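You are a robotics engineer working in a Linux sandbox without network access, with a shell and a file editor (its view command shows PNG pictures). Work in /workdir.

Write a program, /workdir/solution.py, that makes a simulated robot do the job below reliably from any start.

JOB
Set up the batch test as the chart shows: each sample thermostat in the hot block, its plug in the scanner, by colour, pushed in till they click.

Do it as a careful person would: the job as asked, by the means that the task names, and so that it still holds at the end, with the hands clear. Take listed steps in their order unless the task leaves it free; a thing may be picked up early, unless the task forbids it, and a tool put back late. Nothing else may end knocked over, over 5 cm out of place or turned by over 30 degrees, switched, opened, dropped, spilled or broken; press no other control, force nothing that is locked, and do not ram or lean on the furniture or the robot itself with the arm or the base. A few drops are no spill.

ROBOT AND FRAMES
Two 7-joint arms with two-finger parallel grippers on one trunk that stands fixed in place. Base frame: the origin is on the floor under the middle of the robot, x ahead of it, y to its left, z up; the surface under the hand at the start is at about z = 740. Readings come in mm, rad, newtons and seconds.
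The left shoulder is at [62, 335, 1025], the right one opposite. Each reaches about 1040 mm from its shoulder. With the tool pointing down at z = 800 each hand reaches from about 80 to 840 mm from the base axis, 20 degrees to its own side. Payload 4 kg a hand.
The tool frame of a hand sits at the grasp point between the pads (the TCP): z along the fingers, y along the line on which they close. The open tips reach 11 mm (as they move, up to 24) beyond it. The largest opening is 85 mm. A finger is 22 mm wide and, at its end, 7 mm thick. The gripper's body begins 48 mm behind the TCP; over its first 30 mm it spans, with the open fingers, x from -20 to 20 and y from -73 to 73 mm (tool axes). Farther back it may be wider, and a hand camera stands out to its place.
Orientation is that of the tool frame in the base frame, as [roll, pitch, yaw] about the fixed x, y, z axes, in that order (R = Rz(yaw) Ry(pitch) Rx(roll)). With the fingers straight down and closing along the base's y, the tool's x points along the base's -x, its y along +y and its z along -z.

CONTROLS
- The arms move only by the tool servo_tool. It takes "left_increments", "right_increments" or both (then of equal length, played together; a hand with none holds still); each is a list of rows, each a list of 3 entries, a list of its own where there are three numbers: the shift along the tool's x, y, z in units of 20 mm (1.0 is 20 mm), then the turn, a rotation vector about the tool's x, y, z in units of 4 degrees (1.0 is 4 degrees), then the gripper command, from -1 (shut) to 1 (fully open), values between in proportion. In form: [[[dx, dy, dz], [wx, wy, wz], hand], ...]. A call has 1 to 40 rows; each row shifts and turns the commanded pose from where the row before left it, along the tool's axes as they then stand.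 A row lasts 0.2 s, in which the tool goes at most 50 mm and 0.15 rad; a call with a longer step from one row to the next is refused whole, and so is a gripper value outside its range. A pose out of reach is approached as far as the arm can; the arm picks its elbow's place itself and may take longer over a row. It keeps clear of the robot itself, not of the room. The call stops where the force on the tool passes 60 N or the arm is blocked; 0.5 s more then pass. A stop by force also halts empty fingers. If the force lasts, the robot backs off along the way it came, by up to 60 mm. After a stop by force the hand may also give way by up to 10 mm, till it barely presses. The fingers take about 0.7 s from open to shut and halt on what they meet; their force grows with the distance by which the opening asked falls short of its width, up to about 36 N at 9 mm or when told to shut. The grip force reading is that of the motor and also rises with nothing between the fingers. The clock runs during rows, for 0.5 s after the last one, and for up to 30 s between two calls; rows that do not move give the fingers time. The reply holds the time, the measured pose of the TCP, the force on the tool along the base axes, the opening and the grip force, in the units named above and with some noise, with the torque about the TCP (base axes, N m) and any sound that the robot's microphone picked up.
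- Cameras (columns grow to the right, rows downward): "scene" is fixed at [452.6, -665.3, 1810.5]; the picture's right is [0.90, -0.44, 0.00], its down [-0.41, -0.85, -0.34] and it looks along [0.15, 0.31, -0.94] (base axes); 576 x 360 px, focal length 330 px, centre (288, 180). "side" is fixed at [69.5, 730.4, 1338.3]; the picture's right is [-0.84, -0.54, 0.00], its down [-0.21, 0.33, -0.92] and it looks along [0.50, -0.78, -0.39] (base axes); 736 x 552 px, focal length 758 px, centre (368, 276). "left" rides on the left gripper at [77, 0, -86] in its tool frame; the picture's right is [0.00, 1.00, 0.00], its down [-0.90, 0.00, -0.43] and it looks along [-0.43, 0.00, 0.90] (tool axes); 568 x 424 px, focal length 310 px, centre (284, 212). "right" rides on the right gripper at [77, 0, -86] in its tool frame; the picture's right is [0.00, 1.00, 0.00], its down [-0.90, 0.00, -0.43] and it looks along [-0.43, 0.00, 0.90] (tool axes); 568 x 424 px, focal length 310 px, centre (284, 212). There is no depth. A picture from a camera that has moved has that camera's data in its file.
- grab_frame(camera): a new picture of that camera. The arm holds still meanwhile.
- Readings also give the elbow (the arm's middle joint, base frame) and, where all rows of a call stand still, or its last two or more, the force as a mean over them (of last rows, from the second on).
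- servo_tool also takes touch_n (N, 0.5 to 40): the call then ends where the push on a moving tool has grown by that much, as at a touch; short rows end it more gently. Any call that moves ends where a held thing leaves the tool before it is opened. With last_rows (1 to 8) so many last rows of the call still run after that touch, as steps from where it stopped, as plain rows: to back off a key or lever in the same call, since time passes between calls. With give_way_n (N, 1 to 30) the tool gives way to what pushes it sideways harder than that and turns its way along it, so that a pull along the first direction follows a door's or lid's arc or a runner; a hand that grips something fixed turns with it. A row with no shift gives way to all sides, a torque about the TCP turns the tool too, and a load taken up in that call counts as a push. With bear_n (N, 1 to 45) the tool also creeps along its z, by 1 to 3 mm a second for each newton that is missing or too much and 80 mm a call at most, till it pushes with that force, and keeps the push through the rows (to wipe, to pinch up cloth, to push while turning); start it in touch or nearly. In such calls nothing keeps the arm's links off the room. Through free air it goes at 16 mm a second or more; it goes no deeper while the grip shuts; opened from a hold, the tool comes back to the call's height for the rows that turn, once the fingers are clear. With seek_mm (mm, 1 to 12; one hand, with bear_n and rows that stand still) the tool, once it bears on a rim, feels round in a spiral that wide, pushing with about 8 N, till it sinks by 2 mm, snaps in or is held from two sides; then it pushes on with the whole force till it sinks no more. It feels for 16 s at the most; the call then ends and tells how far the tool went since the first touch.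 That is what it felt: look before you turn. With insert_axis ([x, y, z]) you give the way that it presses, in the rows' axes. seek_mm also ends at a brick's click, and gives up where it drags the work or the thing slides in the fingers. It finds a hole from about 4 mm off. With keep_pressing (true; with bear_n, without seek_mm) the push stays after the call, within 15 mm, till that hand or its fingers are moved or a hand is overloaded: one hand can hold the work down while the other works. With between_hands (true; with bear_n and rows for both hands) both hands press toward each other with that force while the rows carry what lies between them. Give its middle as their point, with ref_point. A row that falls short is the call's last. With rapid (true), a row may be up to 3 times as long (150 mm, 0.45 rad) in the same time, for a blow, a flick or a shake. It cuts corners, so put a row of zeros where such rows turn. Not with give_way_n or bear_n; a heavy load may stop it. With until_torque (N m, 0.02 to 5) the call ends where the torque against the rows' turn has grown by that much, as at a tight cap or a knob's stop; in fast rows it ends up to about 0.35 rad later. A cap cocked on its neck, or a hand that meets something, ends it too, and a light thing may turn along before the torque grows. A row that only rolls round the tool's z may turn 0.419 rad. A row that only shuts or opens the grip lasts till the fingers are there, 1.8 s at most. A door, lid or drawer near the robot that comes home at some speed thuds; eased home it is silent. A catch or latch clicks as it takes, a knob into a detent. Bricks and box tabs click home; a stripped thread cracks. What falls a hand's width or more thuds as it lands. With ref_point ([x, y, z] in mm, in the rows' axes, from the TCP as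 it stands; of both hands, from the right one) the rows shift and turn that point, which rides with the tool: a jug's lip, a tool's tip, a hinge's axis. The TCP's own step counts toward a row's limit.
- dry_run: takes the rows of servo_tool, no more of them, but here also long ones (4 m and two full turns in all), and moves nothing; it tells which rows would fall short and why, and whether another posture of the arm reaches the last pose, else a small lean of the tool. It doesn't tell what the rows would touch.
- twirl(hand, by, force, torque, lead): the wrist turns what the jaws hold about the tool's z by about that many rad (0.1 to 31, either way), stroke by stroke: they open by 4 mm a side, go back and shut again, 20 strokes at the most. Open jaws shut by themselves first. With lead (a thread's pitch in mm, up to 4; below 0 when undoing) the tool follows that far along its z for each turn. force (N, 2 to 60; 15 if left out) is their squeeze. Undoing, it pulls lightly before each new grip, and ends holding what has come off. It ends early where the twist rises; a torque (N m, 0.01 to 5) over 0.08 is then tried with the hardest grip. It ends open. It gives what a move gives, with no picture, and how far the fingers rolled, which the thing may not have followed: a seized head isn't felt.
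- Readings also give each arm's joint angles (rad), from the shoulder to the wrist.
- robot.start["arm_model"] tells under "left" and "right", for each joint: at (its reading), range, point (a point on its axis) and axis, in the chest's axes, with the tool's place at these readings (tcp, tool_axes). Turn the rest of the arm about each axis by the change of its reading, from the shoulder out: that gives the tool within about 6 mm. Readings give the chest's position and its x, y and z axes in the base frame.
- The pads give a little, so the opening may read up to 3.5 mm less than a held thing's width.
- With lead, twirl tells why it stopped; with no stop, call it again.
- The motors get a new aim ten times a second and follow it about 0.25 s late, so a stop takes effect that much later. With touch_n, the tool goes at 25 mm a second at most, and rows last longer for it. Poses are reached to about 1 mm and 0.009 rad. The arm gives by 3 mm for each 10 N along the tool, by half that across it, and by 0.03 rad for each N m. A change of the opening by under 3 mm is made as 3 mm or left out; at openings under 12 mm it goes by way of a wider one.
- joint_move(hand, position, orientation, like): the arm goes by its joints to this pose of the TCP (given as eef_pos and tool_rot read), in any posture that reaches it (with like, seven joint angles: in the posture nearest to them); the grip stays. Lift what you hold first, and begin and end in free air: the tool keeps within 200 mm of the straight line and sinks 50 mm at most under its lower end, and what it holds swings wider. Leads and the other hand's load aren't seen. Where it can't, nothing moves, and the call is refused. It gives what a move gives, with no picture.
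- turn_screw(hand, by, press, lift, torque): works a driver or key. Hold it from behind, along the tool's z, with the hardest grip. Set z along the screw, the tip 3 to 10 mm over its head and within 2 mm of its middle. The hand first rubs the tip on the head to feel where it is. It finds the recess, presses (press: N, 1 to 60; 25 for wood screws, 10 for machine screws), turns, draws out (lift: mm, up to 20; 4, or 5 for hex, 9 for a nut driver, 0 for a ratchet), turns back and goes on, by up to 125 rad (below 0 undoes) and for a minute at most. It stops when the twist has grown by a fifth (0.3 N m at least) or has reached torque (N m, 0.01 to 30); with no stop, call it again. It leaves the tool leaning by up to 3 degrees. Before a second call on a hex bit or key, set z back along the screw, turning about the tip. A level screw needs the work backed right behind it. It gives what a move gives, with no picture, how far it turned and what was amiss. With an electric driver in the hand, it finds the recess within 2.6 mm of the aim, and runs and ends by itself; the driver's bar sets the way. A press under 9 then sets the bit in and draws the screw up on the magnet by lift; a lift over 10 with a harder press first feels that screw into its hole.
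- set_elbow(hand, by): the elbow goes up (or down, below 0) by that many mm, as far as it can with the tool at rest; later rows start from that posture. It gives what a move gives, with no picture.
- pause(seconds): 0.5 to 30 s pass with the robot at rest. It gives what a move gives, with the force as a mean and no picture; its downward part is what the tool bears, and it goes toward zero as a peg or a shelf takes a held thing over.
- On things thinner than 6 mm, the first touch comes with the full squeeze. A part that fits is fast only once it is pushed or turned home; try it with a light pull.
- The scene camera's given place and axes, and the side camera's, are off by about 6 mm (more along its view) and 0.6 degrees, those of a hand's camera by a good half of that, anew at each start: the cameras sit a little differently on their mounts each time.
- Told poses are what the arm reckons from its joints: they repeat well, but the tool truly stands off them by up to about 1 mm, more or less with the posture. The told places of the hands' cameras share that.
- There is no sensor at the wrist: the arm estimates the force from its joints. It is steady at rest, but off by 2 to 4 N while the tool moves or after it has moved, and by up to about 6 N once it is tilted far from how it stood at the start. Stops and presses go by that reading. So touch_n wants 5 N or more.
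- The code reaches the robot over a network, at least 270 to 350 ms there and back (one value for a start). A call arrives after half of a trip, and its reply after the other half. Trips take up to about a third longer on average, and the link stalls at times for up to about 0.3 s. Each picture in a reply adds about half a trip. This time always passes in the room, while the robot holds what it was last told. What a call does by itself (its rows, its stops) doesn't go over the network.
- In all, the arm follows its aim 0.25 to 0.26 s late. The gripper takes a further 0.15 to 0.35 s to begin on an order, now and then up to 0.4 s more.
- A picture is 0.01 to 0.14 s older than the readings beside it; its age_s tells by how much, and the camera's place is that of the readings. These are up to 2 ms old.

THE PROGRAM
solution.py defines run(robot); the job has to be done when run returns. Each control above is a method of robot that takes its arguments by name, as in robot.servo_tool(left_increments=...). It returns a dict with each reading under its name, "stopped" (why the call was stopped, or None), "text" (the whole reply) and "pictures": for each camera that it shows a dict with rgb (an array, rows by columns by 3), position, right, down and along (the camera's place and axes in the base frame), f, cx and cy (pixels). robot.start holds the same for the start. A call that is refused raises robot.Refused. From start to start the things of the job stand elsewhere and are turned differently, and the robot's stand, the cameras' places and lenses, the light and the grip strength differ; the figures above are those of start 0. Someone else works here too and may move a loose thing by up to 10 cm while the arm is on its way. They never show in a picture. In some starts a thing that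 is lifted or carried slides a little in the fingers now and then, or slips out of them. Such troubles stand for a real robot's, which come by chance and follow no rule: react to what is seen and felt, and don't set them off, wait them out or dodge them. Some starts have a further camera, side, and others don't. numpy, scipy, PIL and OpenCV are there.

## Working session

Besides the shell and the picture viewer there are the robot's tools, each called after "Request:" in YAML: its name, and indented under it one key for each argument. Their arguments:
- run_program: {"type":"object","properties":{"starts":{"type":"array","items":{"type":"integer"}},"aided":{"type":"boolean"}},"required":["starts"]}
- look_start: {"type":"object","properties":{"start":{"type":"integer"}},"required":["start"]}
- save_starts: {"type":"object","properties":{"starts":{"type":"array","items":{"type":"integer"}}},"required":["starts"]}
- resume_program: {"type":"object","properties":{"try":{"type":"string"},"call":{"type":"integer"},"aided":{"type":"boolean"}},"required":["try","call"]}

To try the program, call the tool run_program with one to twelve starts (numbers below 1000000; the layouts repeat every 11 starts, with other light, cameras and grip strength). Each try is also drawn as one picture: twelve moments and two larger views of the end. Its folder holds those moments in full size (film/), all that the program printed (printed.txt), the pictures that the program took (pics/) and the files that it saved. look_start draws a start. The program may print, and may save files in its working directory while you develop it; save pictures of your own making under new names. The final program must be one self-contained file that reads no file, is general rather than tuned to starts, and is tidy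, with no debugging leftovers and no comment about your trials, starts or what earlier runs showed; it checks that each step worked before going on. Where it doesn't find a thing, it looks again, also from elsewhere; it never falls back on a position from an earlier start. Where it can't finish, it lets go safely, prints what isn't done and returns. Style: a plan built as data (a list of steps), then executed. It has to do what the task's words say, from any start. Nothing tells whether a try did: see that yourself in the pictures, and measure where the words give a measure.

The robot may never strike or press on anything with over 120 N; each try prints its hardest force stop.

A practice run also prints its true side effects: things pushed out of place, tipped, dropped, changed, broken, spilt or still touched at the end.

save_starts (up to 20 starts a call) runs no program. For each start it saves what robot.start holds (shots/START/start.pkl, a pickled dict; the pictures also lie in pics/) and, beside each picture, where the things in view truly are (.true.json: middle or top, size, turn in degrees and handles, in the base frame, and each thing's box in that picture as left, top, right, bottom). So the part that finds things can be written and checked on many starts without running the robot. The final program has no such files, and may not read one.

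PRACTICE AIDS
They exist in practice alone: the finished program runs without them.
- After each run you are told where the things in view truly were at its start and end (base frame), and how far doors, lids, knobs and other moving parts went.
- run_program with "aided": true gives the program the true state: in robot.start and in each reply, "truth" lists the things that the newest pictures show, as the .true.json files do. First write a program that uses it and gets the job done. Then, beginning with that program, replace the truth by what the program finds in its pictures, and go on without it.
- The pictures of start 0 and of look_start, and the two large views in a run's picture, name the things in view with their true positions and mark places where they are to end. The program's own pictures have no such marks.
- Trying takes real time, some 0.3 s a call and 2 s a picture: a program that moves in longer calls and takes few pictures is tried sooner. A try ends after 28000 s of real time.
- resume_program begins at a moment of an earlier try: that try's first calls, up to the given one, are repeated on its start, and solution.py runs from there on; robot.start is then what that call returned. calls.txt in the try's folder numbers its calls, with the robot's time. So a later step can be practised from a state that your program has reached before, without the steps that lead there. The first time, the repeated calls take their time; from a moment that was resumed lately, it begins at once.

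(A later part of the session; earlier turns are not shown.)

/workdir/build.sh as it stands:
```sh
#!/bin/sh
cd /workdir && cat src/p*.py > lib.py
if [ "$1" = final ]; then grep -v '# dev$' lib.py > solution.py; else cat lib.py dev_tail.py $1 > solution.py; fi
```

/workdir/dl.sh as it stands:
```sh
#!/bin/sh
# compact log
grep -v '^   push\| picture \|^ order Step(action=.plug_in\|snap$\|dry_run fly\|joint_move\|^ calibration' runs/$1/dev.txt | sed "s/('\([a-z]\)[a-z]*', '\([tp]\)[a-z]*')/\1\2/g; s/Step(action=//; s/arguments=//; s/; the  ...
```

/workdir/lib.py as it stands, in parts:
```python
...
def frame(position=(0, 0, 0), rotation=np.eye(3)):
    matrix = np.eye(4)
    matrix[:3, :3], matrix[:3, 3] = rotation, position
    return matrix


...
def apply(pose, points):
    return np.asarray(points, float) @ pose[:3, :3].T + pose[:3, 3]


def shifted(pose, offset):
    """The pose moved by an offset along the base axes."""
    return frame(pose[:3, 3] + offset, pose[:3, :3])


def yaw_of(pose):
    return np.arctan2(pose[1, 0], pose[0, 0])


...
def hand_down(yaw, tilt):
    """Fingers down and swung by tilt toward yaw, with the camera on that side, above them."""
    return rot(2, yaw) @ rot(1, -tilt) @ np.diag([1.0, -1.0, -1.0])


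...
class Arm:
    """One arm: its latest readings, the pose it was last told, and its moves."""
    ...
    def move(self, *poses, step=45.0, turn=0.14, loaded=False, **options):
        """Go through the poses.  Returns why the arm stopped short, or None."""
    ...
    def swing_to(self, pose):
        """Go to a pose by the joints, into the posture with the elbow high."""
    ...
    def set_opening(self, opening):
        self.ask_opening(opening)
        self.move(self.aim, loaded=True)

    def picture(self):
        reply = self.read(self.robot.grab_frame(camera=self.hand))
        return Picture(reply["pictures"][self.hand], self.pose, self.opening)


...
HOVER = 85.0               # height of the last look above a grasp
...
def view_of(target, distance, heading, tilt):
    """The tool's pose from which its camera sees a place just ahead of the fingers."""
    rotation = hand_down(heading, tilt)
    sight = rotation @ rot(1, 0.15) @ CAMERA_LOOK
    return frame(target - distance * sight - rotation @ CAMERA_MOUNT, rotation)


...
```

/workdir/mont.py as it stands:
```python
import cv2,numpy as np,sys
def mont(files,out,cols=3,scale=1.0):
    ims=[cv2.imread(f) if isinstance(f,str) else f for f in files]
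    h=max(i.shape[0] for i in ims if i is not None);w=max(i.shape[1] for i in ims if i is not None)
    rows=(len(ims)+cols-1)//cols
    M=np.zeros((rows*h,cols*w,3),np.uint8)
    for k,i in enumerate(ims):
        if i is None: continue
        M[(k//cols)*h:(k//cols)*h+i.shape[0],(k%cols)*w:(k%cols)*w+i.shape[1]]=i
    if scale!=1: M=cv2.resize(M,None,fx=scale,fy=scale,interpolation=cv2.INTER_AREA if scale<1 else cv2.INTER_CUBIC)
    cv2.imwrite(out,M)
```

```bash
cd /workdir && ./dl.sh 013_start8 | grep -v "depths\|in hand\|pick_up" ; echo; ./dl.sh 013_start3 | grep -v "in hand\|pick_up"
```

```text
 order 'find_boxes', (), failures=0) []
 order 'survey', (), failures=0) []
 order 'connect', ('orange',), failures=0) [('r', 1.11), ('o', -8.0), ('y', 3.46), ('g', 2.0), ('b', -4.41), ('w', -1.18)]
 op plan right take_home (-78-391j) heading -92 tilt 20 opening 27 cost 0.0 route 0.00 [ -89.-377.j -120.-332.j -119.-223.j] z 62
 ot plan right take_home (-72+70j) heading 89 tilt 20 opening 32 cost 0.0 route 0.00 [-70.+63.j -50.+63.j] z 62
 order 'connect', ('blue',), failures=0) [('r', 0.53), ('y', 0.74), ('g', 2.0), ('b', -8.0), ('w', -3.73)]
 bt plan right take_home (-129+135j) heading 101 tilt 20 opening 32 cost 0.0 route 0.00 [-127.+117.j -120. +66.j -120. -63.j] z 62
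 bp plan right take_home (-32-312j) heading -41 tilt 15 opening 48 cost 10.8 route 0.00 [-48.-319.j -70.-324.j -69.-337.j] z 62
 order 'connect', ('white',), failures=0) [('r', 0.0), ('y', 0.16), ('g', 3.0), ('w', -3.87)]
 wp plan right take_home (-19-466j) heading -33 tilt 15 opening 27 cost 1.0 route 0.00 [-32.-471.j -70.-486.j -69.-375.j] z 62
 wt plan right shift (4-427j) heading 60 tilt 25 opening 50 cost 7.8 route 0.94 [38.-502.j] z 25
 relaid None 34.0 [-1.1 2.2 0.7]
 wt plan right take_home (38-502j) heading -61 tilt 20 opening 32 cost 0.0 route 0.00 [ -1.-507.j -120.-522.j -120.-105.j] z 130
 order 'connect', ('red',), failures=0) [('r', 0.0), ('y', 0.16), ('g', 0.0)]
 rt plan right take_home (57+210j) heading 25 tilt 15 opening 32 cost 2.5 route 0.00 [ 26.+215.j -70.+230.j -70.+105.j] z 130
plug_in red plug: no hand can get at it
plug_in red plug: no hand can get at it
plug_in red plug: no hand can get at it
 order 'connect', ('green',), failures=0) [('y', 0.16), ('g', 0.0)]
 gp plan right take_home (-50-554j) heading -0 tilt 15 opening 27 cost 1.0 route 0.05 [-56.-532.j -75.-465.j -74.-299.j] z 62
 gt plan right take_home (-50-509j) heading 1 tilt 15 opening 32 cost 1.0 route 0.05 [-56.-467.j -75.-338.j -75. -21.j] z 62
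 gt plan right take_home (-50-510j) heading -20 tilt 20 opening 32 cost 0.0 route 0.05 [-56.-468.j -75.-339.j -75. -21.j] z 62
 order 'connect', ('yellow',), failures=0) [('y', 0.16)]
 yt plan right draw (-22+413j) heading 58 tilt 40 opening 24 cost 2.1 route 2.30 [-140.+213.j] z 18
plug_in yellow thermostat: the fingers met something on the way down
 yt plan right draw (-22+414j) heading 55 tilt 40 opening 24 cost 2.1 route 2.86 [-175.+214.j] z 18
 relaid None 0.0 [-2.5 1.7 1.4]
 yt plan right take_home (9+307j) heading 74 tilt 25 opening 60 cost 9.8 route 0.00 [ -18.+307.j -120.+322.j -120. +21.j] z 130
plug_in yellow thermostat: the fingers shut to 0.0 mm on it
 yt plan right take_home (6+311j) heading 76 tilt 25 opening 60 cost 9.8 route 0.00 [ -19.+311.j -120.+326.j -120. +21.j] z 130
plug_in yellow thermostat: the fingers shut to 0.0 mm on it
 yp plan right take_home (5+276j) heading 33 tilt 20 opening 27 cost 1.5 route 1.83 [ -26.+281.j -120.+296.j -119.-261.j] z 130
 order 'inspect', (), failures=0) []
plug_in red plug: no hand can get at it
plug_in red plug: no hand can get at it
plug_in red plug: no hand can get at it
 yt plan right draw (-126-105j) heading -85 tilt 25 opening 24 cost 6.2 route 9.88 [-175.-205.j] z 18
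 relaid None 1.2 [ 0.4 -1.9 -1.4]
 yt plan right take_home (-102-17j) heading 71 tilt 20 opening 32 cost 1.5 route 0.00 [-70.+21.j -50.+21.j] z 62
 order 'inspect', (), failures=0) []
plug_in red plug: no hand can get at it
plug_in red plug: no hand can get at it
plug_in red plug: no hand can get at it
 order 'stand_clear', (), failures=0) []
Not done: red plug

 order 'find_boxes', (), failures=0) []
 order 'survey', (), failures=0) []
 order 'connect', ('blue',), failures=0) [('r', 0.78), ('o', -7.58), ('y', 8.01), ('g', 0.27), ('b', -7.61), ('w', 1.69)]
 bt plan right take_home (-121+60j) heading 84 tilt 20 opening 32 cost 0.0 route 0.00 [-70.-63.j -50.-63.j] z 62
 depths thermostat {'blue': (-0.25, 0.61)}
 bp plan right take_home (-167-401j) heading -97 tilt 15 opening 27 cost 1.0 route 0.00 [-71.-337.j -51.-337.j] z 62
 depths plug {'blue': (-1.5, 0.61)}
 order 'connect', ('orange',), failures=0) [('r', 0.89), ('o', -8.0), ('y', 7.08), ('g', 0.26), ('w', 1.68)]
 op plan right take_home (-59-402j) heading -71 tilt 15 opening 36 cost 8.2 route 0.00 [ -78.-387.j -120.-340.j -121.-223.j] z 62
 depths plug {'orange': (0.0, 0.52)}
 ot plan right take_home (-67+62j) heading 90 tilt 15 opening 32 cost 1.0 route 0.00 [-70.+63.j -50.+63.j] z 62
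 depths thermostat {'orange': (0.5, 0.46)}
 order 'connect', ('white',), failures=0) [('r', 0.27), ('y', 3.0), ('g', 0.08), ('w', 0.0)]
 wp plan right take_home (56-474j) heading 4 tilt 20 opening 27 cost 0.0 route 0.00 [ 25.-479.j -70.-494.j -71.-375.j] z 130
 depths plug {'white': (0.25, 0.64)}
 wt plan right shift (54-431j) heading 95 tilt 25 opening 50 cost 4.1 route 0.76 [52.-494.j] z 25
 relaid None 34.0 [-1.1 0.6 -0.1]
 wt plan right take_home (53-495j) heading -28 tilt 20 opening 32 cost 0.0 route 0.05 [ 21.-500.j -75.-515.j -75.-105.j] z 130
 depths thermostat {'white': (-0.5, 0.67)}
 order 'connect', ('green',), failures=0) [('r', 0.27), ('y', 3.0), ('g', 0.08)]
 gp plan right take_home (105-608j) heading 15 tilt 20 opening 27 cost 0.0 route 0.08 [ 60.-613.j -75.-628.j -76.-299.j] z 130
 depths plug {'green': (-0.5, 0.44)}
 gt plan right take_home (92-565j) heading 17 tilt 20 opening 32 cost 1.5 route 0.05 [ 51.-570.j -75.-585.j -75. -21.j] z 130
 gt plan right take_home (79-563j) heading -52 tilt 20 opening 32 cost 0.0 route 0.00 [ 29.-568.j -120.-583.j -120. -21.j] z 130
 depths thermostat {'green': (0.25, 0.49)}
 order 'connect', ('red',), failures=0) [('r', 0.26), ('y', 3.0)]
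 rt plan right draw (57+208j) heading -0 tilt 25 opening 24 cost 1.0 route 5.14 [-175.+258.j] z 18
 relaid None 0.0 [2.9 0. 0.8]
plug_in red thermostat: it is nowhere to be seen
plug_in red thermostat: it is nowhere to be seen
 rt plan right draw (-116-401j) heading -90 tilt 10 opening 24 cost 1.2 route 2.24 [-175.-301.j] z 18
plug_in red thermostat: it is nowhere to be seen
 rp plan right take_home (-112-389j) heading 51 tilt 15 opening 27 cost 1.0 route 1.46 [-102.-371.j -75.-317.j -76.-185.j] z 62
plug_in red plug: the fingers met something on the way down
 rp plan right take_home (-111-389j) heading 49 tilt 15 opening 27 cost 1.0 route 0.05 [-102.-371.j -75.-318.j -76.-185.j] z 62
 depths plug {'red': (0.75, 0.51)}
 order 'connect', ('yellow',), failures=0) [('y', 0.0)]
 yp plan right take_home (25+189j) heading -11 tilt 20 opening 27 cost 0.0 route 0.89 [ -11.+194.j -120.+209.j -121.-261.j] z 130
 depths plug {'yellow': (-1.0, 0.46)}
 yt plan right take_home (-86+97j) heading 74 tilt 20 opening 32 cost 0.0 route 0.00 [-70.+21.j -50.+21.j] z 62
 yt plan right take_home (-61+63j) heading 69 tilt 25 opening 26 cost 7.5 route 0.00 [-70.+21.j -50.+21.j] z 62
 yt plan right shift (-62+63j) heading -21 tilt 12 opening 50 cost 0.5 route 0.51 [-100.+63.j] z 25
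 relaid None 34.0 [ 1.7 -1.2 0.7]
 yt plan right take_home (-99+62j) heading 104 tilt 20 opening 32 cost 0.0 route 0.00 [-70.+21.j -50.+21.j] z 62
 depths thermostat {'yellow': (0.5, 0.45)}
 order 'inspect', (), failures=0) []
 depths thermostat {'red': (2.0, -0.45), 'orange': (0.25, 0.43), 'yellow': (0.5, 0.44), 'green': (0.0, 0.42), 'blue': (-0.25, 0.45), 'white': (0.5, 0.55)}
 depths plug {'red': (-0.75, 0.34), 'orange': (-0.75, 0.41), 'yellow': (-1.5, 0.49), 'green': (-1.25, 0.44), 'blue': (-2.25, 0.43), 'white': (-0.25, 0.41)}
INSPECT blue plug -2.25
 rt plan left take_home (-116-433j) heading -32 tilt 45 opening 32 cost 5.0 route 0.00 [-117.-386.j -120.-245.j -120.+105.j] z 62
 depths thermostat {'red': (0.25, 0.51)}
 depths plug {'blue': (-4.25, 0.35)}
 depths plug {'blue': (-2.75, 0.47)}
 .555 servo_tool right plug_in/push_from_behind/press/move 851.3 [390.0, -576.9, 802.1] 2.0 [-0.3, 1.4, 2.5] stopped in row 2 (right hand): the arm was blocked None
 depths plug {'blue': (-1.0, 0.5)}
 order 'inspect', (), failures=0) []
 depths thermostat {'red': (0.0, 0.52), 'orange': (0.0, 0.4), 'yellow': (0.0, 0.41), 'green': (-0.25, 0.43), 'blue': (-0.25, 0.43), 'white': (0.25, 0.55)}
 depths plug {'red': (-1.0, 0.32), 'orange': (-0.75, 0.39), 'yellow': (-1.25, 0.49), 'green': (-1.25, 0.43), 'blue': (-1.5, 0.39), 'white': (0.0, 0.4)}
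 order 'stand_clear', (), failures=0) []
All twelve ends are plugged in.
```

```bash
cd /workdir && grep -n "" runs/013_start3/dev.txt | grep -v "  push" | sed -n '/red.*thermostat.*draw (57/,+22p' | cut -c1-200; grep -n "" runs/013_start3/dev.txt | grep -v "  push" | tail -22 | cut -c1-200
```

```text
143:  ('red', 'thermostat') plan right draw (57+208j) heading -0 tilt 25 opening 24 cost 1.0 route 5.14 [-175.+258.j] z 18
144:   .270 picture right plug_in/line_up/confirm/picture_from None
145:  relaid None 0.0 [2.9 0.  0.8]
146:   .283 picture right plug_in/draw/relay/look_at None
147:   .286 picture right plug_in/line_up/search/look_at None
148:   .289 picture right plug_in/line_up/search/look_at None
149:   .292 picture right plug_in/line_up/search/look_at None
150:   .295 picture right plug_in/line_up/search/look_at None
151:   .298 picture right plug_in/line_up/search/look_at None
152:   .301 picture right plug_in/line_up/search/look_at None
153:   .304 picture right plug_in/line_up/search/look_at None
154:   .307 picture right plug_in/line_up/search/look_at None
155:   .310 picture right plug_in/line_up/search/look_at None
156:plug_in red thermostat: it is nowhere to be seen
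157: order Step(action='plug_in', arguments=(('red', 'thermostat'),), failures=1) []
158:   .313 picture right plug_in/line_up/search/look_at None
159:   .316 picture right plug_in/line_up/search/look_at None
160:   .319 picture right plug_in/line_up/search/look_at None
161:   .322 picture right plug_in/line_up/search/look_at None
162:   .325 picture right plug_in/line_up/search/look_at None
163:   .328 picture right plug_in/line_up/search/look_at None
164:plug_in red thermostat: it is nowhere to be seen
165: order Step(action='plug_in', arguments=(('red', 'thermostat'),), failures=2) []
254:   .512 picture left plug_in/take_home/carry/picture None
255:  in hand 1.0 0.46 18.1 [1.  1.9 0.4]
260:   .519 servo_tool left plug_in/take_home/insert/press/move 794.9 [711.4, -272.8, 806.5] 18.1 [-9.5, 12.5, 4.8] None snap
262:   .525 picture left plug_in/depth/depths/picture_of None
263: depths thermostat {'red': (0.25, 0.51)}
264: order Step(action='plug_in', arguments=(('blue', 'plug'),), failures=0) []
265:   .526 dry_run fly left hand would fall short: row 4, 5, 6 (row 4: joint 7 at its end (1 is at the shoulder); short by 42.0 mm and 0.017 rad; another posture of the arm reaches the last pose)
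266:   .528 joint_move left plug_in/depth/depths/picture_of/picture_from/travel/fly/swing_to 811.6 [368.5, -530.2, 890.2] 84.8 [1.309, 1.299, 0.23, 0.307, -0.049, 0.866, -0.278] None None
267:   .530 picture left plug_in/depth/depths/picture_of None
268: depths plug {'blue': (-4.25, 0.35)}
269:   .533 picture left plug_in/depth/depths/picture_of None
270: depths plug {'blue': (-2.75, 0.47)}
285:   .555 servo_tool right plug_in/push_from_behind/press/move 851.3 [390.0, -576.9, 802.1] 2.0 [-0.3, 1.4, 2.5] stopped in row 2 (right hand): the arm was blocked; the commanded pose is now the mea
294:   .569 picture right plug_in/depth/depths/picture_of None
295: depths plug {'blue': (-1.0, 0.5)}
296: order Step(action='inspect', arguments=(), failures=0) []
297:   .572 picture right inspect/depths/picture_of/picture_from None
298: depths thermostat {'red': (0.0, 0.52), 'orange': (0.0, 0.4), 'yellow': (0.0, 0.41), 'green': (-0.25, 0.43), 'blue': (-0.25, 0.43), 'white': (0.25, 0.55)}
299:   .575 picture right inspect/depths/picture_of/picture_from None
300: depths plug {'red': (-1.0, 0.32), 'orange': (-0.75, 0.39), 'yellow': (-1.25, 0.49), 'green': (-1.25, 0.43), 'blue': (-1.5, 0.39), 'white': (0.0, 0.4)}
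301: order Step(action='stand_clear', arguments=(), failures=0) []
302:All twelve ends are plugged in.
```

```bash
cd /workdir && python view.py 013_start3 270 283 286 289 295 301 --raw
```

```text
(no output)
```

View /workdir/v/a.png

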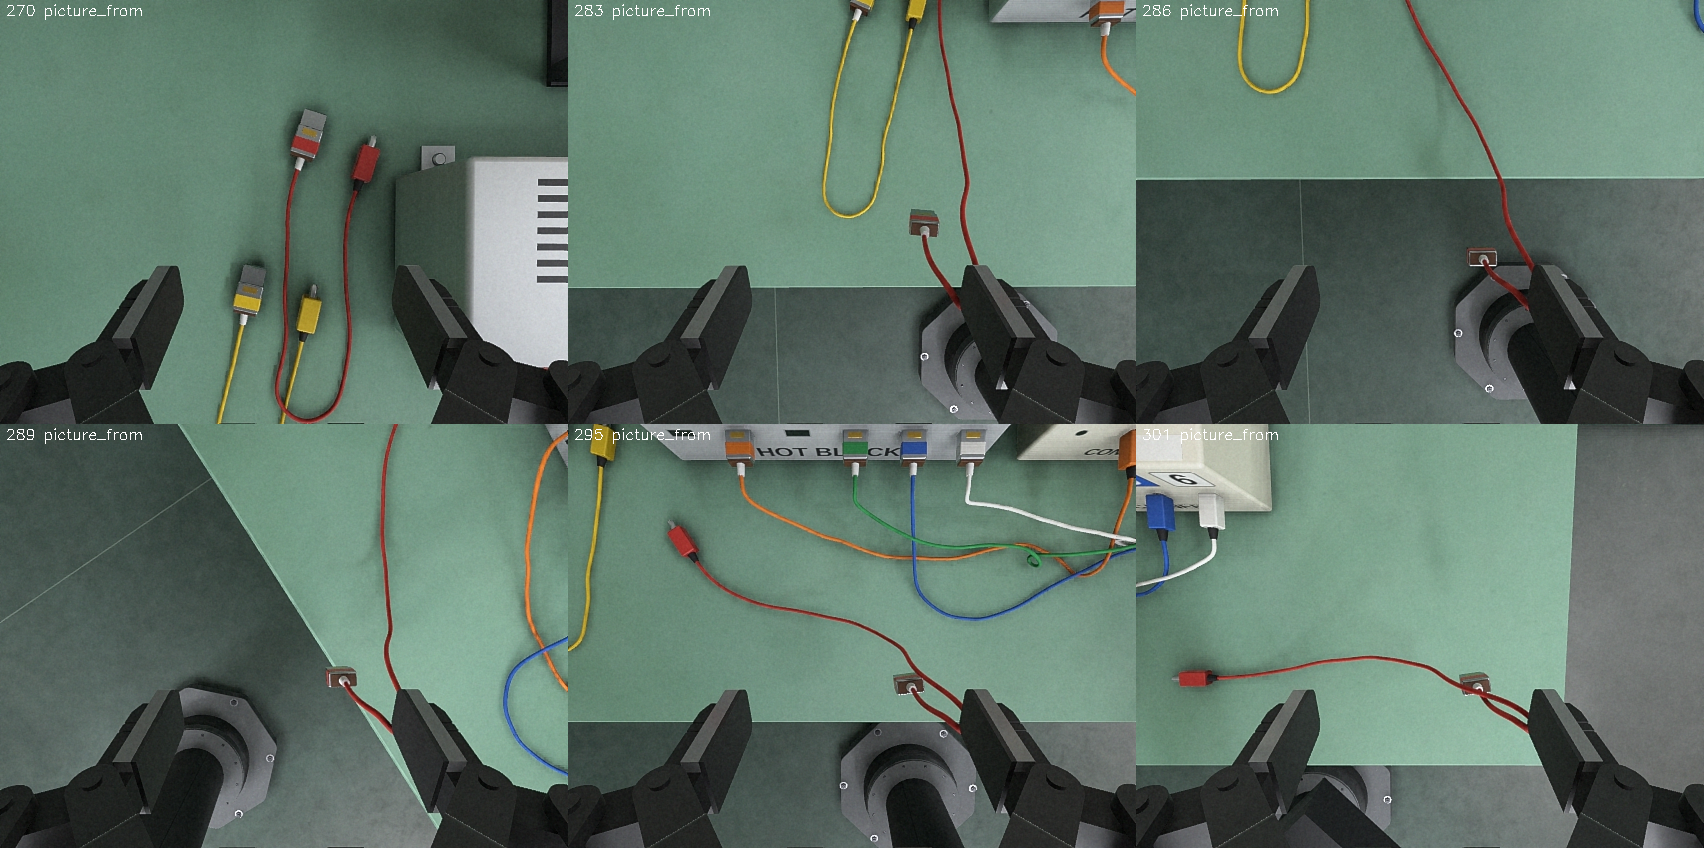

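```bash
cd /workdir && grep -n "" runs/013_start3/dev.txt | grep -v "  push" | sed -n '/^165:/,+28p' | cut -c1-170; ls runs/013_start3/film runs/013_start3 | grep -v "^p[0-9]" | head -30; sed -n 268,284p runs/013_start3/calls.txt | cut -c1-220
```

```text
165: order Step(action='plug_in', arguments=(('red', 'thermostat'),), failures=2) []
166:   .331 picture right plug_in/line_up/search/look_at None
167:   .334 picture right plug_in/line_up/search/look_at None
168:   .337 picture right plug_in/line_up/search/look_at None
169:   .340 picture right plug_in/line_up/search/look_at None
170:   .343 picture right plug_in/line_up/search/look_at None
171:   .346 picture right plug_in/line_up/search/look_at None
172:   .349 picture right plug_in/line_up/search/look_at None
173:   .352 picture right plug_in/line_up/search/look_at None
174:   .355 picture right plug_in/line_up/search/look_at None
175:  ('red', 'thermostat') plan right draw (-116-401j) heading -90 tilt 10 opening 24 cost 1.2 route 2.24 [-175.-301.j] z 18
176:   .358 picture right plug_in/line_up/confirm/picture_from None
177:plug_in red thermostat: it is nowhere to be seen
178: order Step(action='plug_in', arguments=(('red', 'plug'),), failures=0) []
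179:   .361 picture right plug_in/line_up/search/look_at None
180:   .364 picture right plug_in/line_up/search/look_at None
181:   .367 picture right plug_in/line_up/search/look_at None
182:  ('red', 'plug') plan right take_home (-112-389j) heading 51 tilt 15 opening 27 cost 1.0 route 1.46 [-102.-371.j  -75.-317.j  -76.-185.j] z 62
183:   .370 picture right plug_in/line_up/confirm/picture_from None
184:   .375 servo_tool right plug_in/take_home/pick_up/shut_on/move 581.9 [284.0, -568.5, 774.9] 27.2 [0.4, -0.2, 0.4] stopped in row 5 (right hand): the force on the too
185:   .380 picture right plug_in/take_home/look_at/picture_of None
186:plug_in red plug: the fingers met something on the way down
187: order Step(action='plug_in', arguments=(('red', 'plug'),), failures=1) []
188:  ('red', 'plug') plan right take_home (-111-389j) heading 49 tilt 15 opening 27 cost 1.0 route 0.05 [-102.-371.j  -75.-318.j  -76.-185.j] z 62
189:   .383 picture right plug_in/line_up/confirm/picture_from None
190:   .392 picture right plug_in/take_home/carry/picture None
191:  in hand -1.75 0.31 12.7 [ 1.1 -1.9  0. ]
197:   .400 servo_tool right plug_in/take_home/insert/press/move 614.1 [512.8, -485.6, 806.0] 12.7 [-9.4, 8.9, 2.7] None snap
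199:   .406 picture right plug_in/depth/depths/picture_of None
runs/013_start3:
calls.txt
dev.txt
film
film.png
log.pkl
pics
printed.txt
solution.py

runs/013_start3/film:
00_0s.png
01_34s.png
02_73s.png
03_97s.png
04_144s.png
05_206s.png
06_288s.png
07_399s.png
08_553s.png
09_653s.png
10_764s.png
11_881s.png
268 413.2 s dry_run
269 416.3 s servo_tool
270 416.6 s grab_frame
271 417.3 s dry_run
272 417.6 s dry_run
273 419.4 s servo_tool
274 421.2 s servo_tool
275 422.8 s servo_tool
276 424.4 s servo_tool
277 435.5 s servo_tool
278 437.3 s servo_tool
279 438.7 s servo_tool
280 440.7 s servo_tool
281 441.0 s dry_run
282 442.7 s servo_tool
283 443.0 s grab_frame
284 443.8 s dry_run
```

```bash
cd /workdir && python view.py 013_start3 355 358 370 380 383 392 --raw
```

```text
(no output)
```

View /workdir/v/a.png

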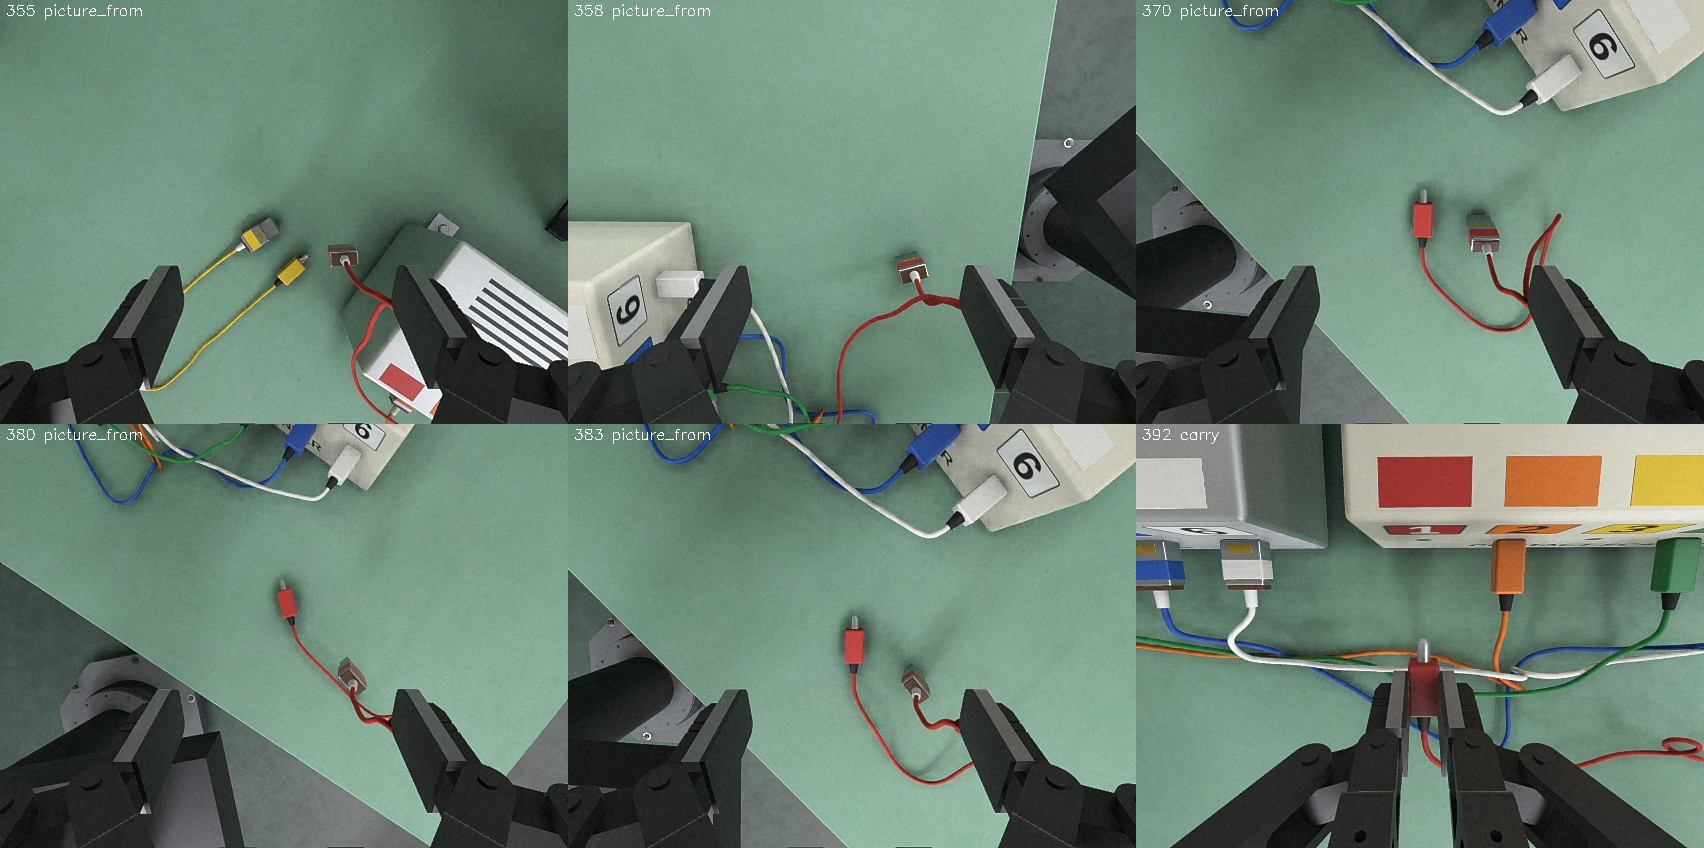

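```bash
cd /workdir && cat > x_peek.py <<'EOF'


def run(robot):
    from PIL import Image
    robot.start.update(robot.pause(seconds=0.5))
    right, left = Arm(robot, "right"), Arm(robot, "left")
    print(right.pose[:3, 3], np.degrees(yaw_of(right.pose)))
    target = frame((560, -60, 1000), hand_down(np.radians(-45), np.radians(20)))
    print(right.move(target))
    k = 0
    for heading, tilt, dz in ((-45, 75, -10), (-10, 75, -10), (-80, 75, -10), (-45, 100, -10)):
        pose = view_of(apply(right.pose, (0, 40, -10)), 230, np.radians(heading), np.radians(tilt))
        try:
            left.swing_to(pose)
        except Trouble as t:
            print(heading, tilt, t); continue
        Image.fromarray(left.picture().rgb.astype(np.uint8)).save(f"peek{k}.png"); k += 1
    Image.fromarray(right.picture().rgb.astype(np.uint8)).save(f"peek{k}.png")
EOF
./build.sh x_peek.py
```

```text
(no output)
```

Request:
resume_program:
  try: "013_start3"
  call: 283

```text
start 3: the program ran to its end; ended at 468 s after 9 calls; force stops 0; side effects: bt red wire is still touched; picture: runs/014_start3/film.png
truly, at the start (base frame, mm): red test lead middle [802.0, -247.0, 742.0]; red sample thermostat middle [892.0, -329.0, 745.0], turned -153.0 degrees; red test plug middle [852.0, -347.0, 745.0], turned -153.0 degrees; orange test lead middle [491.0, -441.0, 742.0]; orange sample thermostat middle [648.0, -279.0, 745.0], turned -44.0 degrees; orange test plug middle [333.0, -603.0, 745.0], turned 136.0 degrees; yellow test lead middle [765.0, -139.0, 742.0]; yellow sample thermostat middle [843.0, -223.0, 745.0], turned -148.0 degrees; yellow test plug middle [805.0, -245.0, 745.0], turned -148.0 degrees; green test lead middle [208.0, -795.0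, 742.0]; green sample thermostat middle [321.0, -832.0, 745.0], turned -118.0 degrees; green test plug middle [298.0, -869.0, 745.0], turned -118.0 degrees; blue test lead middle [435.0, -386.0, 742.0]; blue sample thermostat middle [610.0, -242.0, 745.0], turned -50.0 degrees; blue test plug middle [261.0, -529.0, 745.0], turned 129.0 degrees; white test lead middle [287.0, -652.0, 742.0]
truly, at the end (base frame, mm): red test lead middle [573.0, -118.0, 874.0]; red sample thermostat middle [531.0, -82.0, 902.0], turned -133.0 degrees; red test plug middle [698.0, -182.0, 748.0], turned -126.0 degrees; orange test lead middle [533.0, -391.0, 755.0]; orange sample thermostat middle [699.0, -319.0, 785.0], turned -135.0 degrees; orange test plug middle [494.0, -520.0, 785.0], turned -135.0 degrees; yellow test lead middle [765.0, -137.0, 742.0]; yellow sample thermostat middle [841.0, -219.0, 745.0], turned -157.0 degrees; yellow test plug middle [805.0, -245.0, 745.0], turned -148.0 degrees; green test lead middle [496.0, -431.0, 767.0]; green sample thermostat middle [639.0, -379.0, 785.0], turned -135.0 degrees; green test plug middle [441.0, -574.0, 785.0], turned -135.0 degrees; blue test lead middle [466.0, -432.0, 754.0]; blue sample thermostat middle [609.0, -409.0, 785.0], turned -134.0 degrees; blue test plug middle [413.0, -600.0, 785.0], turned -135.0 degrees; white test lead middle [447.0, -494.0, 770.0]
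[705.1 -68.8 912.5] -45.20637003582195
None
-45 75 the left arm cannot get there: it found no way there; nothing moved
-45 100 the left arm cannot get there: it found no way there; nothing moved
```

```bash
cd /workdir && python - <<'EOF'
import cv2,glob
from mont import mont
mont([cv2.imread(f) for f in sorted(glob.glob('runs/014_start3/peek*.png'))],'v/a.png',3)
EOF
```

```text
(no output)
```

View /workdir/v/a.png

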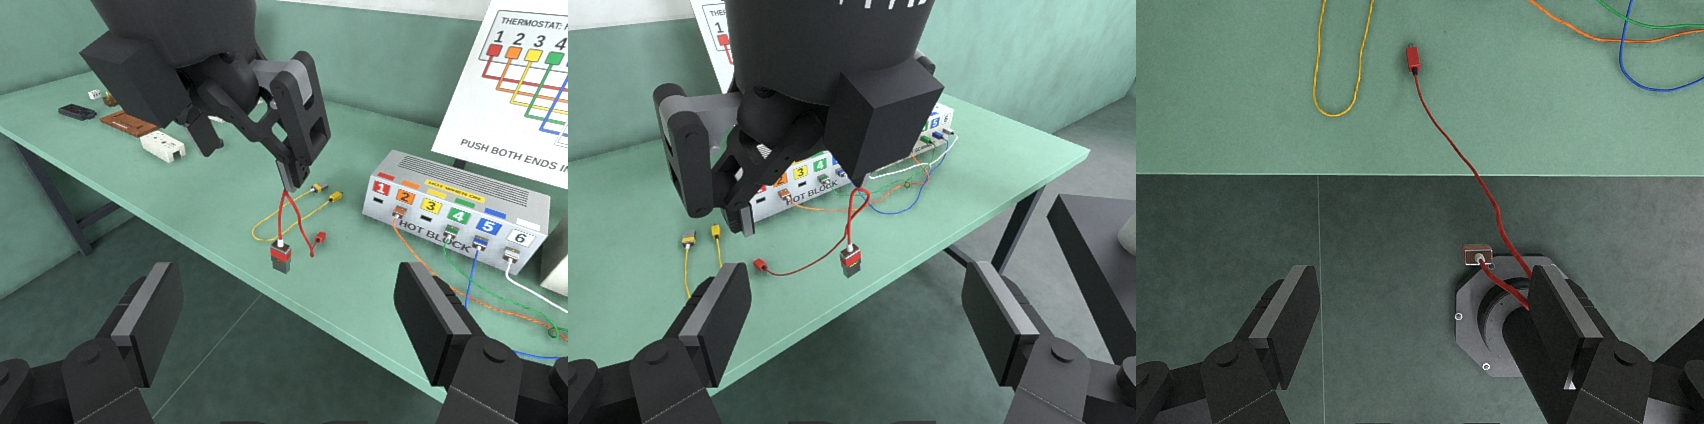

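```bash
cd /workdir && python - <<'EOF'
import cv2,glob,numpy as np
from mont import mont
fs=sorted(glob.glob('runs/014_start3/peek*.png'))[:2]
ims=[cv2.resize(np.clip(cv2.imread(f)[120:260,220:360].astype(float)**0.7*5.5,0,255).astype(np.uint8),None,fx=5,fy=5,interpolation=cv2.INTER_CUBIC) for f in fs]
cv2.imwrite('v/a.png',np.hstack(ims))
EOF
```

```text
(no output)
```

View /workdir/v/a.png

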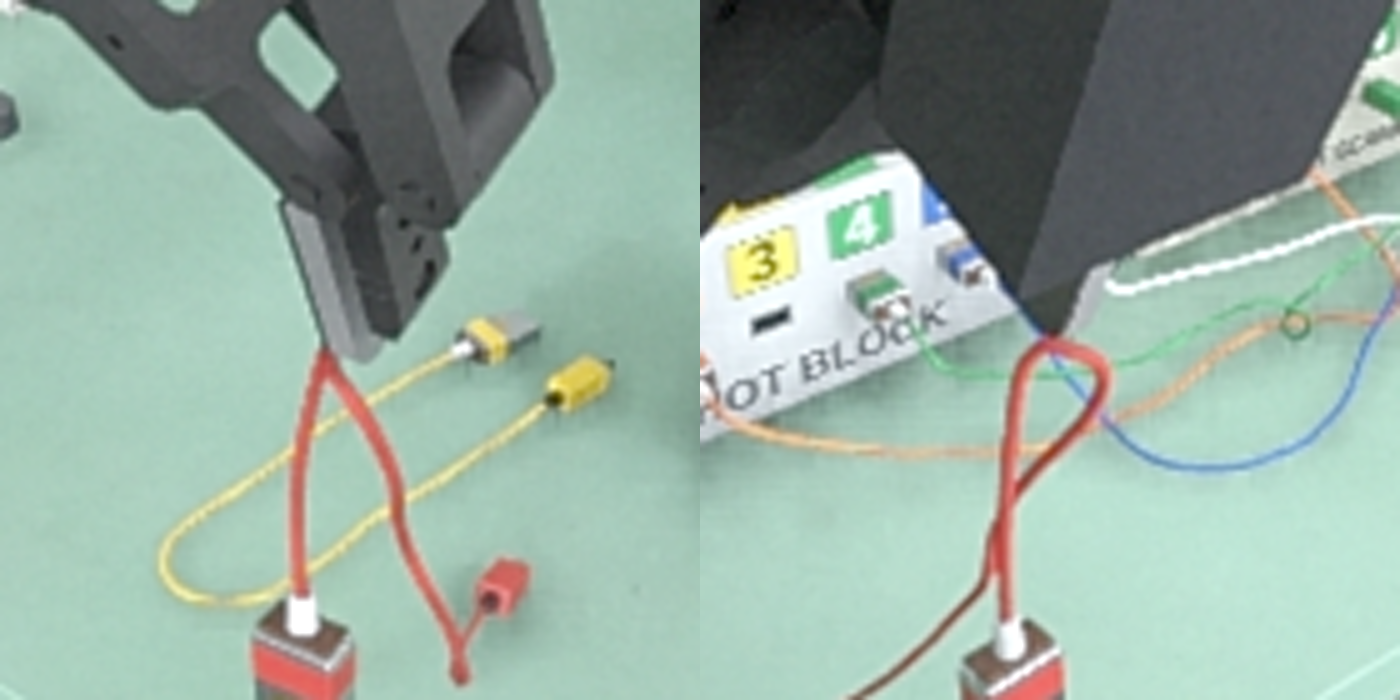

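```bash
cd /workdir && cat > x_pinch.py <<'EOF'


def run(robot):
    from PIL import Image
    import pickle
    robot.start.update(robot.pause(seconds=0.5))
    arm = Arm(robot, "right")
    tool = shifted(arm.aim, (0, 0, -HOVER))
    k = 0
    def state(tag):
        r = robot.pause(seconds=0.5)
        print(tag, r["right_opening"], r["right_grasp_force"], end=" | ")
    def snap():
        nonlocal k
        Image.fromarray(arm.picture().rgb.astype(np.uint8)).save(f"peek{k:02d}.png"); k += 1
    for ask in (3.0, 2.2, 1.5, 0.8, 0.0):
        arm.set_opening(24)
        arm.move(shifted(tool, (0, 0, 16)), step=15)
        arm.move(tool, step=4, touch_n=8)
        print("ask", ask, "z", round(arm.pose[2, 3] - tool[2, 3], 1), end=" ")
        arm.set_opening(ask)
        state("shut")
        arm.move(shifted(tool, (0, 0, 35)), step=10)
        state("up")
        snap()
        arm.move(shifted(tool, (0, 0, 3)), step=10)
        arm.set_opening(20)
        arm.move(shifted(tool, (0, 0, 60)), step=15)
        snap()
        print()
EOF
./build.sh x_pinch.py
```

```text
(no output)
```

Request:
resume_program:
  try: "013_start3"
  call: 272

```text
start 3: the program ran to its end; ended at 500 s after 61 calls; force stops 0; side effects: none; picture: runs/015_start3/film.png
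truly, at the start (base frame, mm): red test lead middle [802.0, -247.0, 742.0]; red sample thermostat middle [892.0, -329.0, 745.0], turned -153.0 degrees; red test plug middle [852.0, -347.0, 745.0], turned -153.0 degrees; orange test lead middle [491.0, -441.0, 742.0]; orange sample thermostat middle [648.0, -279.0, 745.0], turned -44.0 degrees; orange test plug middle [333.0, -603.0, 745.0], turned 136.0 degrees; yellow test lead middle [765.0, -139.0, 742.0]; yellow sample thermostat middle [843.0, -223.0, 745.0], turned -148.0 degrees; yellow test plug middle [805.0, -245.0, 745.0], turned -148.0 degrees; green test lead middle [208.0, -795.0, 742.0]; green sample thermostat middle [321.0, -832.0, 745.0], turned -118.0 degrees; green test plug middle [298.0, -869.0, 745.0], turned -118.0 degrees; blue test lead middle [435.0, -386.0, 742.0]; blue sample thermostat middle [610.0, -242.0, 745.0], turned -50.0 degrees; blue test plug middle [261.0, -529.0, 745.0], turned 129.0 degrees; white test lead middle [287.0, -652.0, 742.0]
truly, at the end (base frame, mm): red test lead middle [804.0, -245.0, 743.0]; red sample thermostat middle [892.0, -327.0, 745.0], turned -153.0 degrees; red test plug middle [852.0, -347.0, 745.0], turned -153.0 degrees; orange test lead middle [533.0, -391.0, 755.0]; orange sample thermostat middle [699.0, -319.0, 785.0], turned -135.0 degrees; orange test plug middle [494.0, -520.0, 785.0], turned -135.0 degrees; yellow test lead middle [765.0, -139.0, 742.0]; yellow sample thermostat middle [843.0, -223.0, 745.0], turned -148.0 degrees; yellow test plug middle [805.0, -245.0, 745.0], turned -148.0 degrees; green test lead middle [496.0, -431.0, 767.0]; green sample thermostat middle [639.0, -379.0, 785.0], turned -135.0 degrees; green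 test plug middle [441.0, -574.0, 785.0], turned -135.0 degrees; blue test lead middle [466.0, -432.0, 754.0]; blue sample thermostat middle [609.0, -409.0, 785.0], turned -134.0 degrees; blue test plug middle [413.0, -600.0, 785.0], turned -135.0 degrees; white test lead middle [447.0, -494.0, 770.0]
ask 3.0 z -0.3 shut 3.2 0.0 | up 3.2 0.1 | 
ask 2.2 z -0.3 shut 2.4 0.0 | up 2.4 0.0 | 
ask 1.5 z 0.0 shut 0.0 32.2 | up 0.0 32.3 | 
ask 0.8 z 0.2 shut 1.3 35.9 | up 1.3 35.4 | 
ask 0.0 z -0.2 shut 1.3 35.9 | up 1.3 35.8 |
```

```bash
cd /workdir && python - <<'EOF'
import cv2,glob,numpy as np
from mont import mont
fs=sorted(glob.glob('runs/015_start3/peek*.png'))
ims=[cv2.imread(f)[100:424,184:384] for f in fs]
mont([cv2.resize(i,None,fx=1.5,fy=1.5) for i in ims[0::2]+ims[1::2]],'v/a.png',5)
EOF
```

```text
(no output)
```

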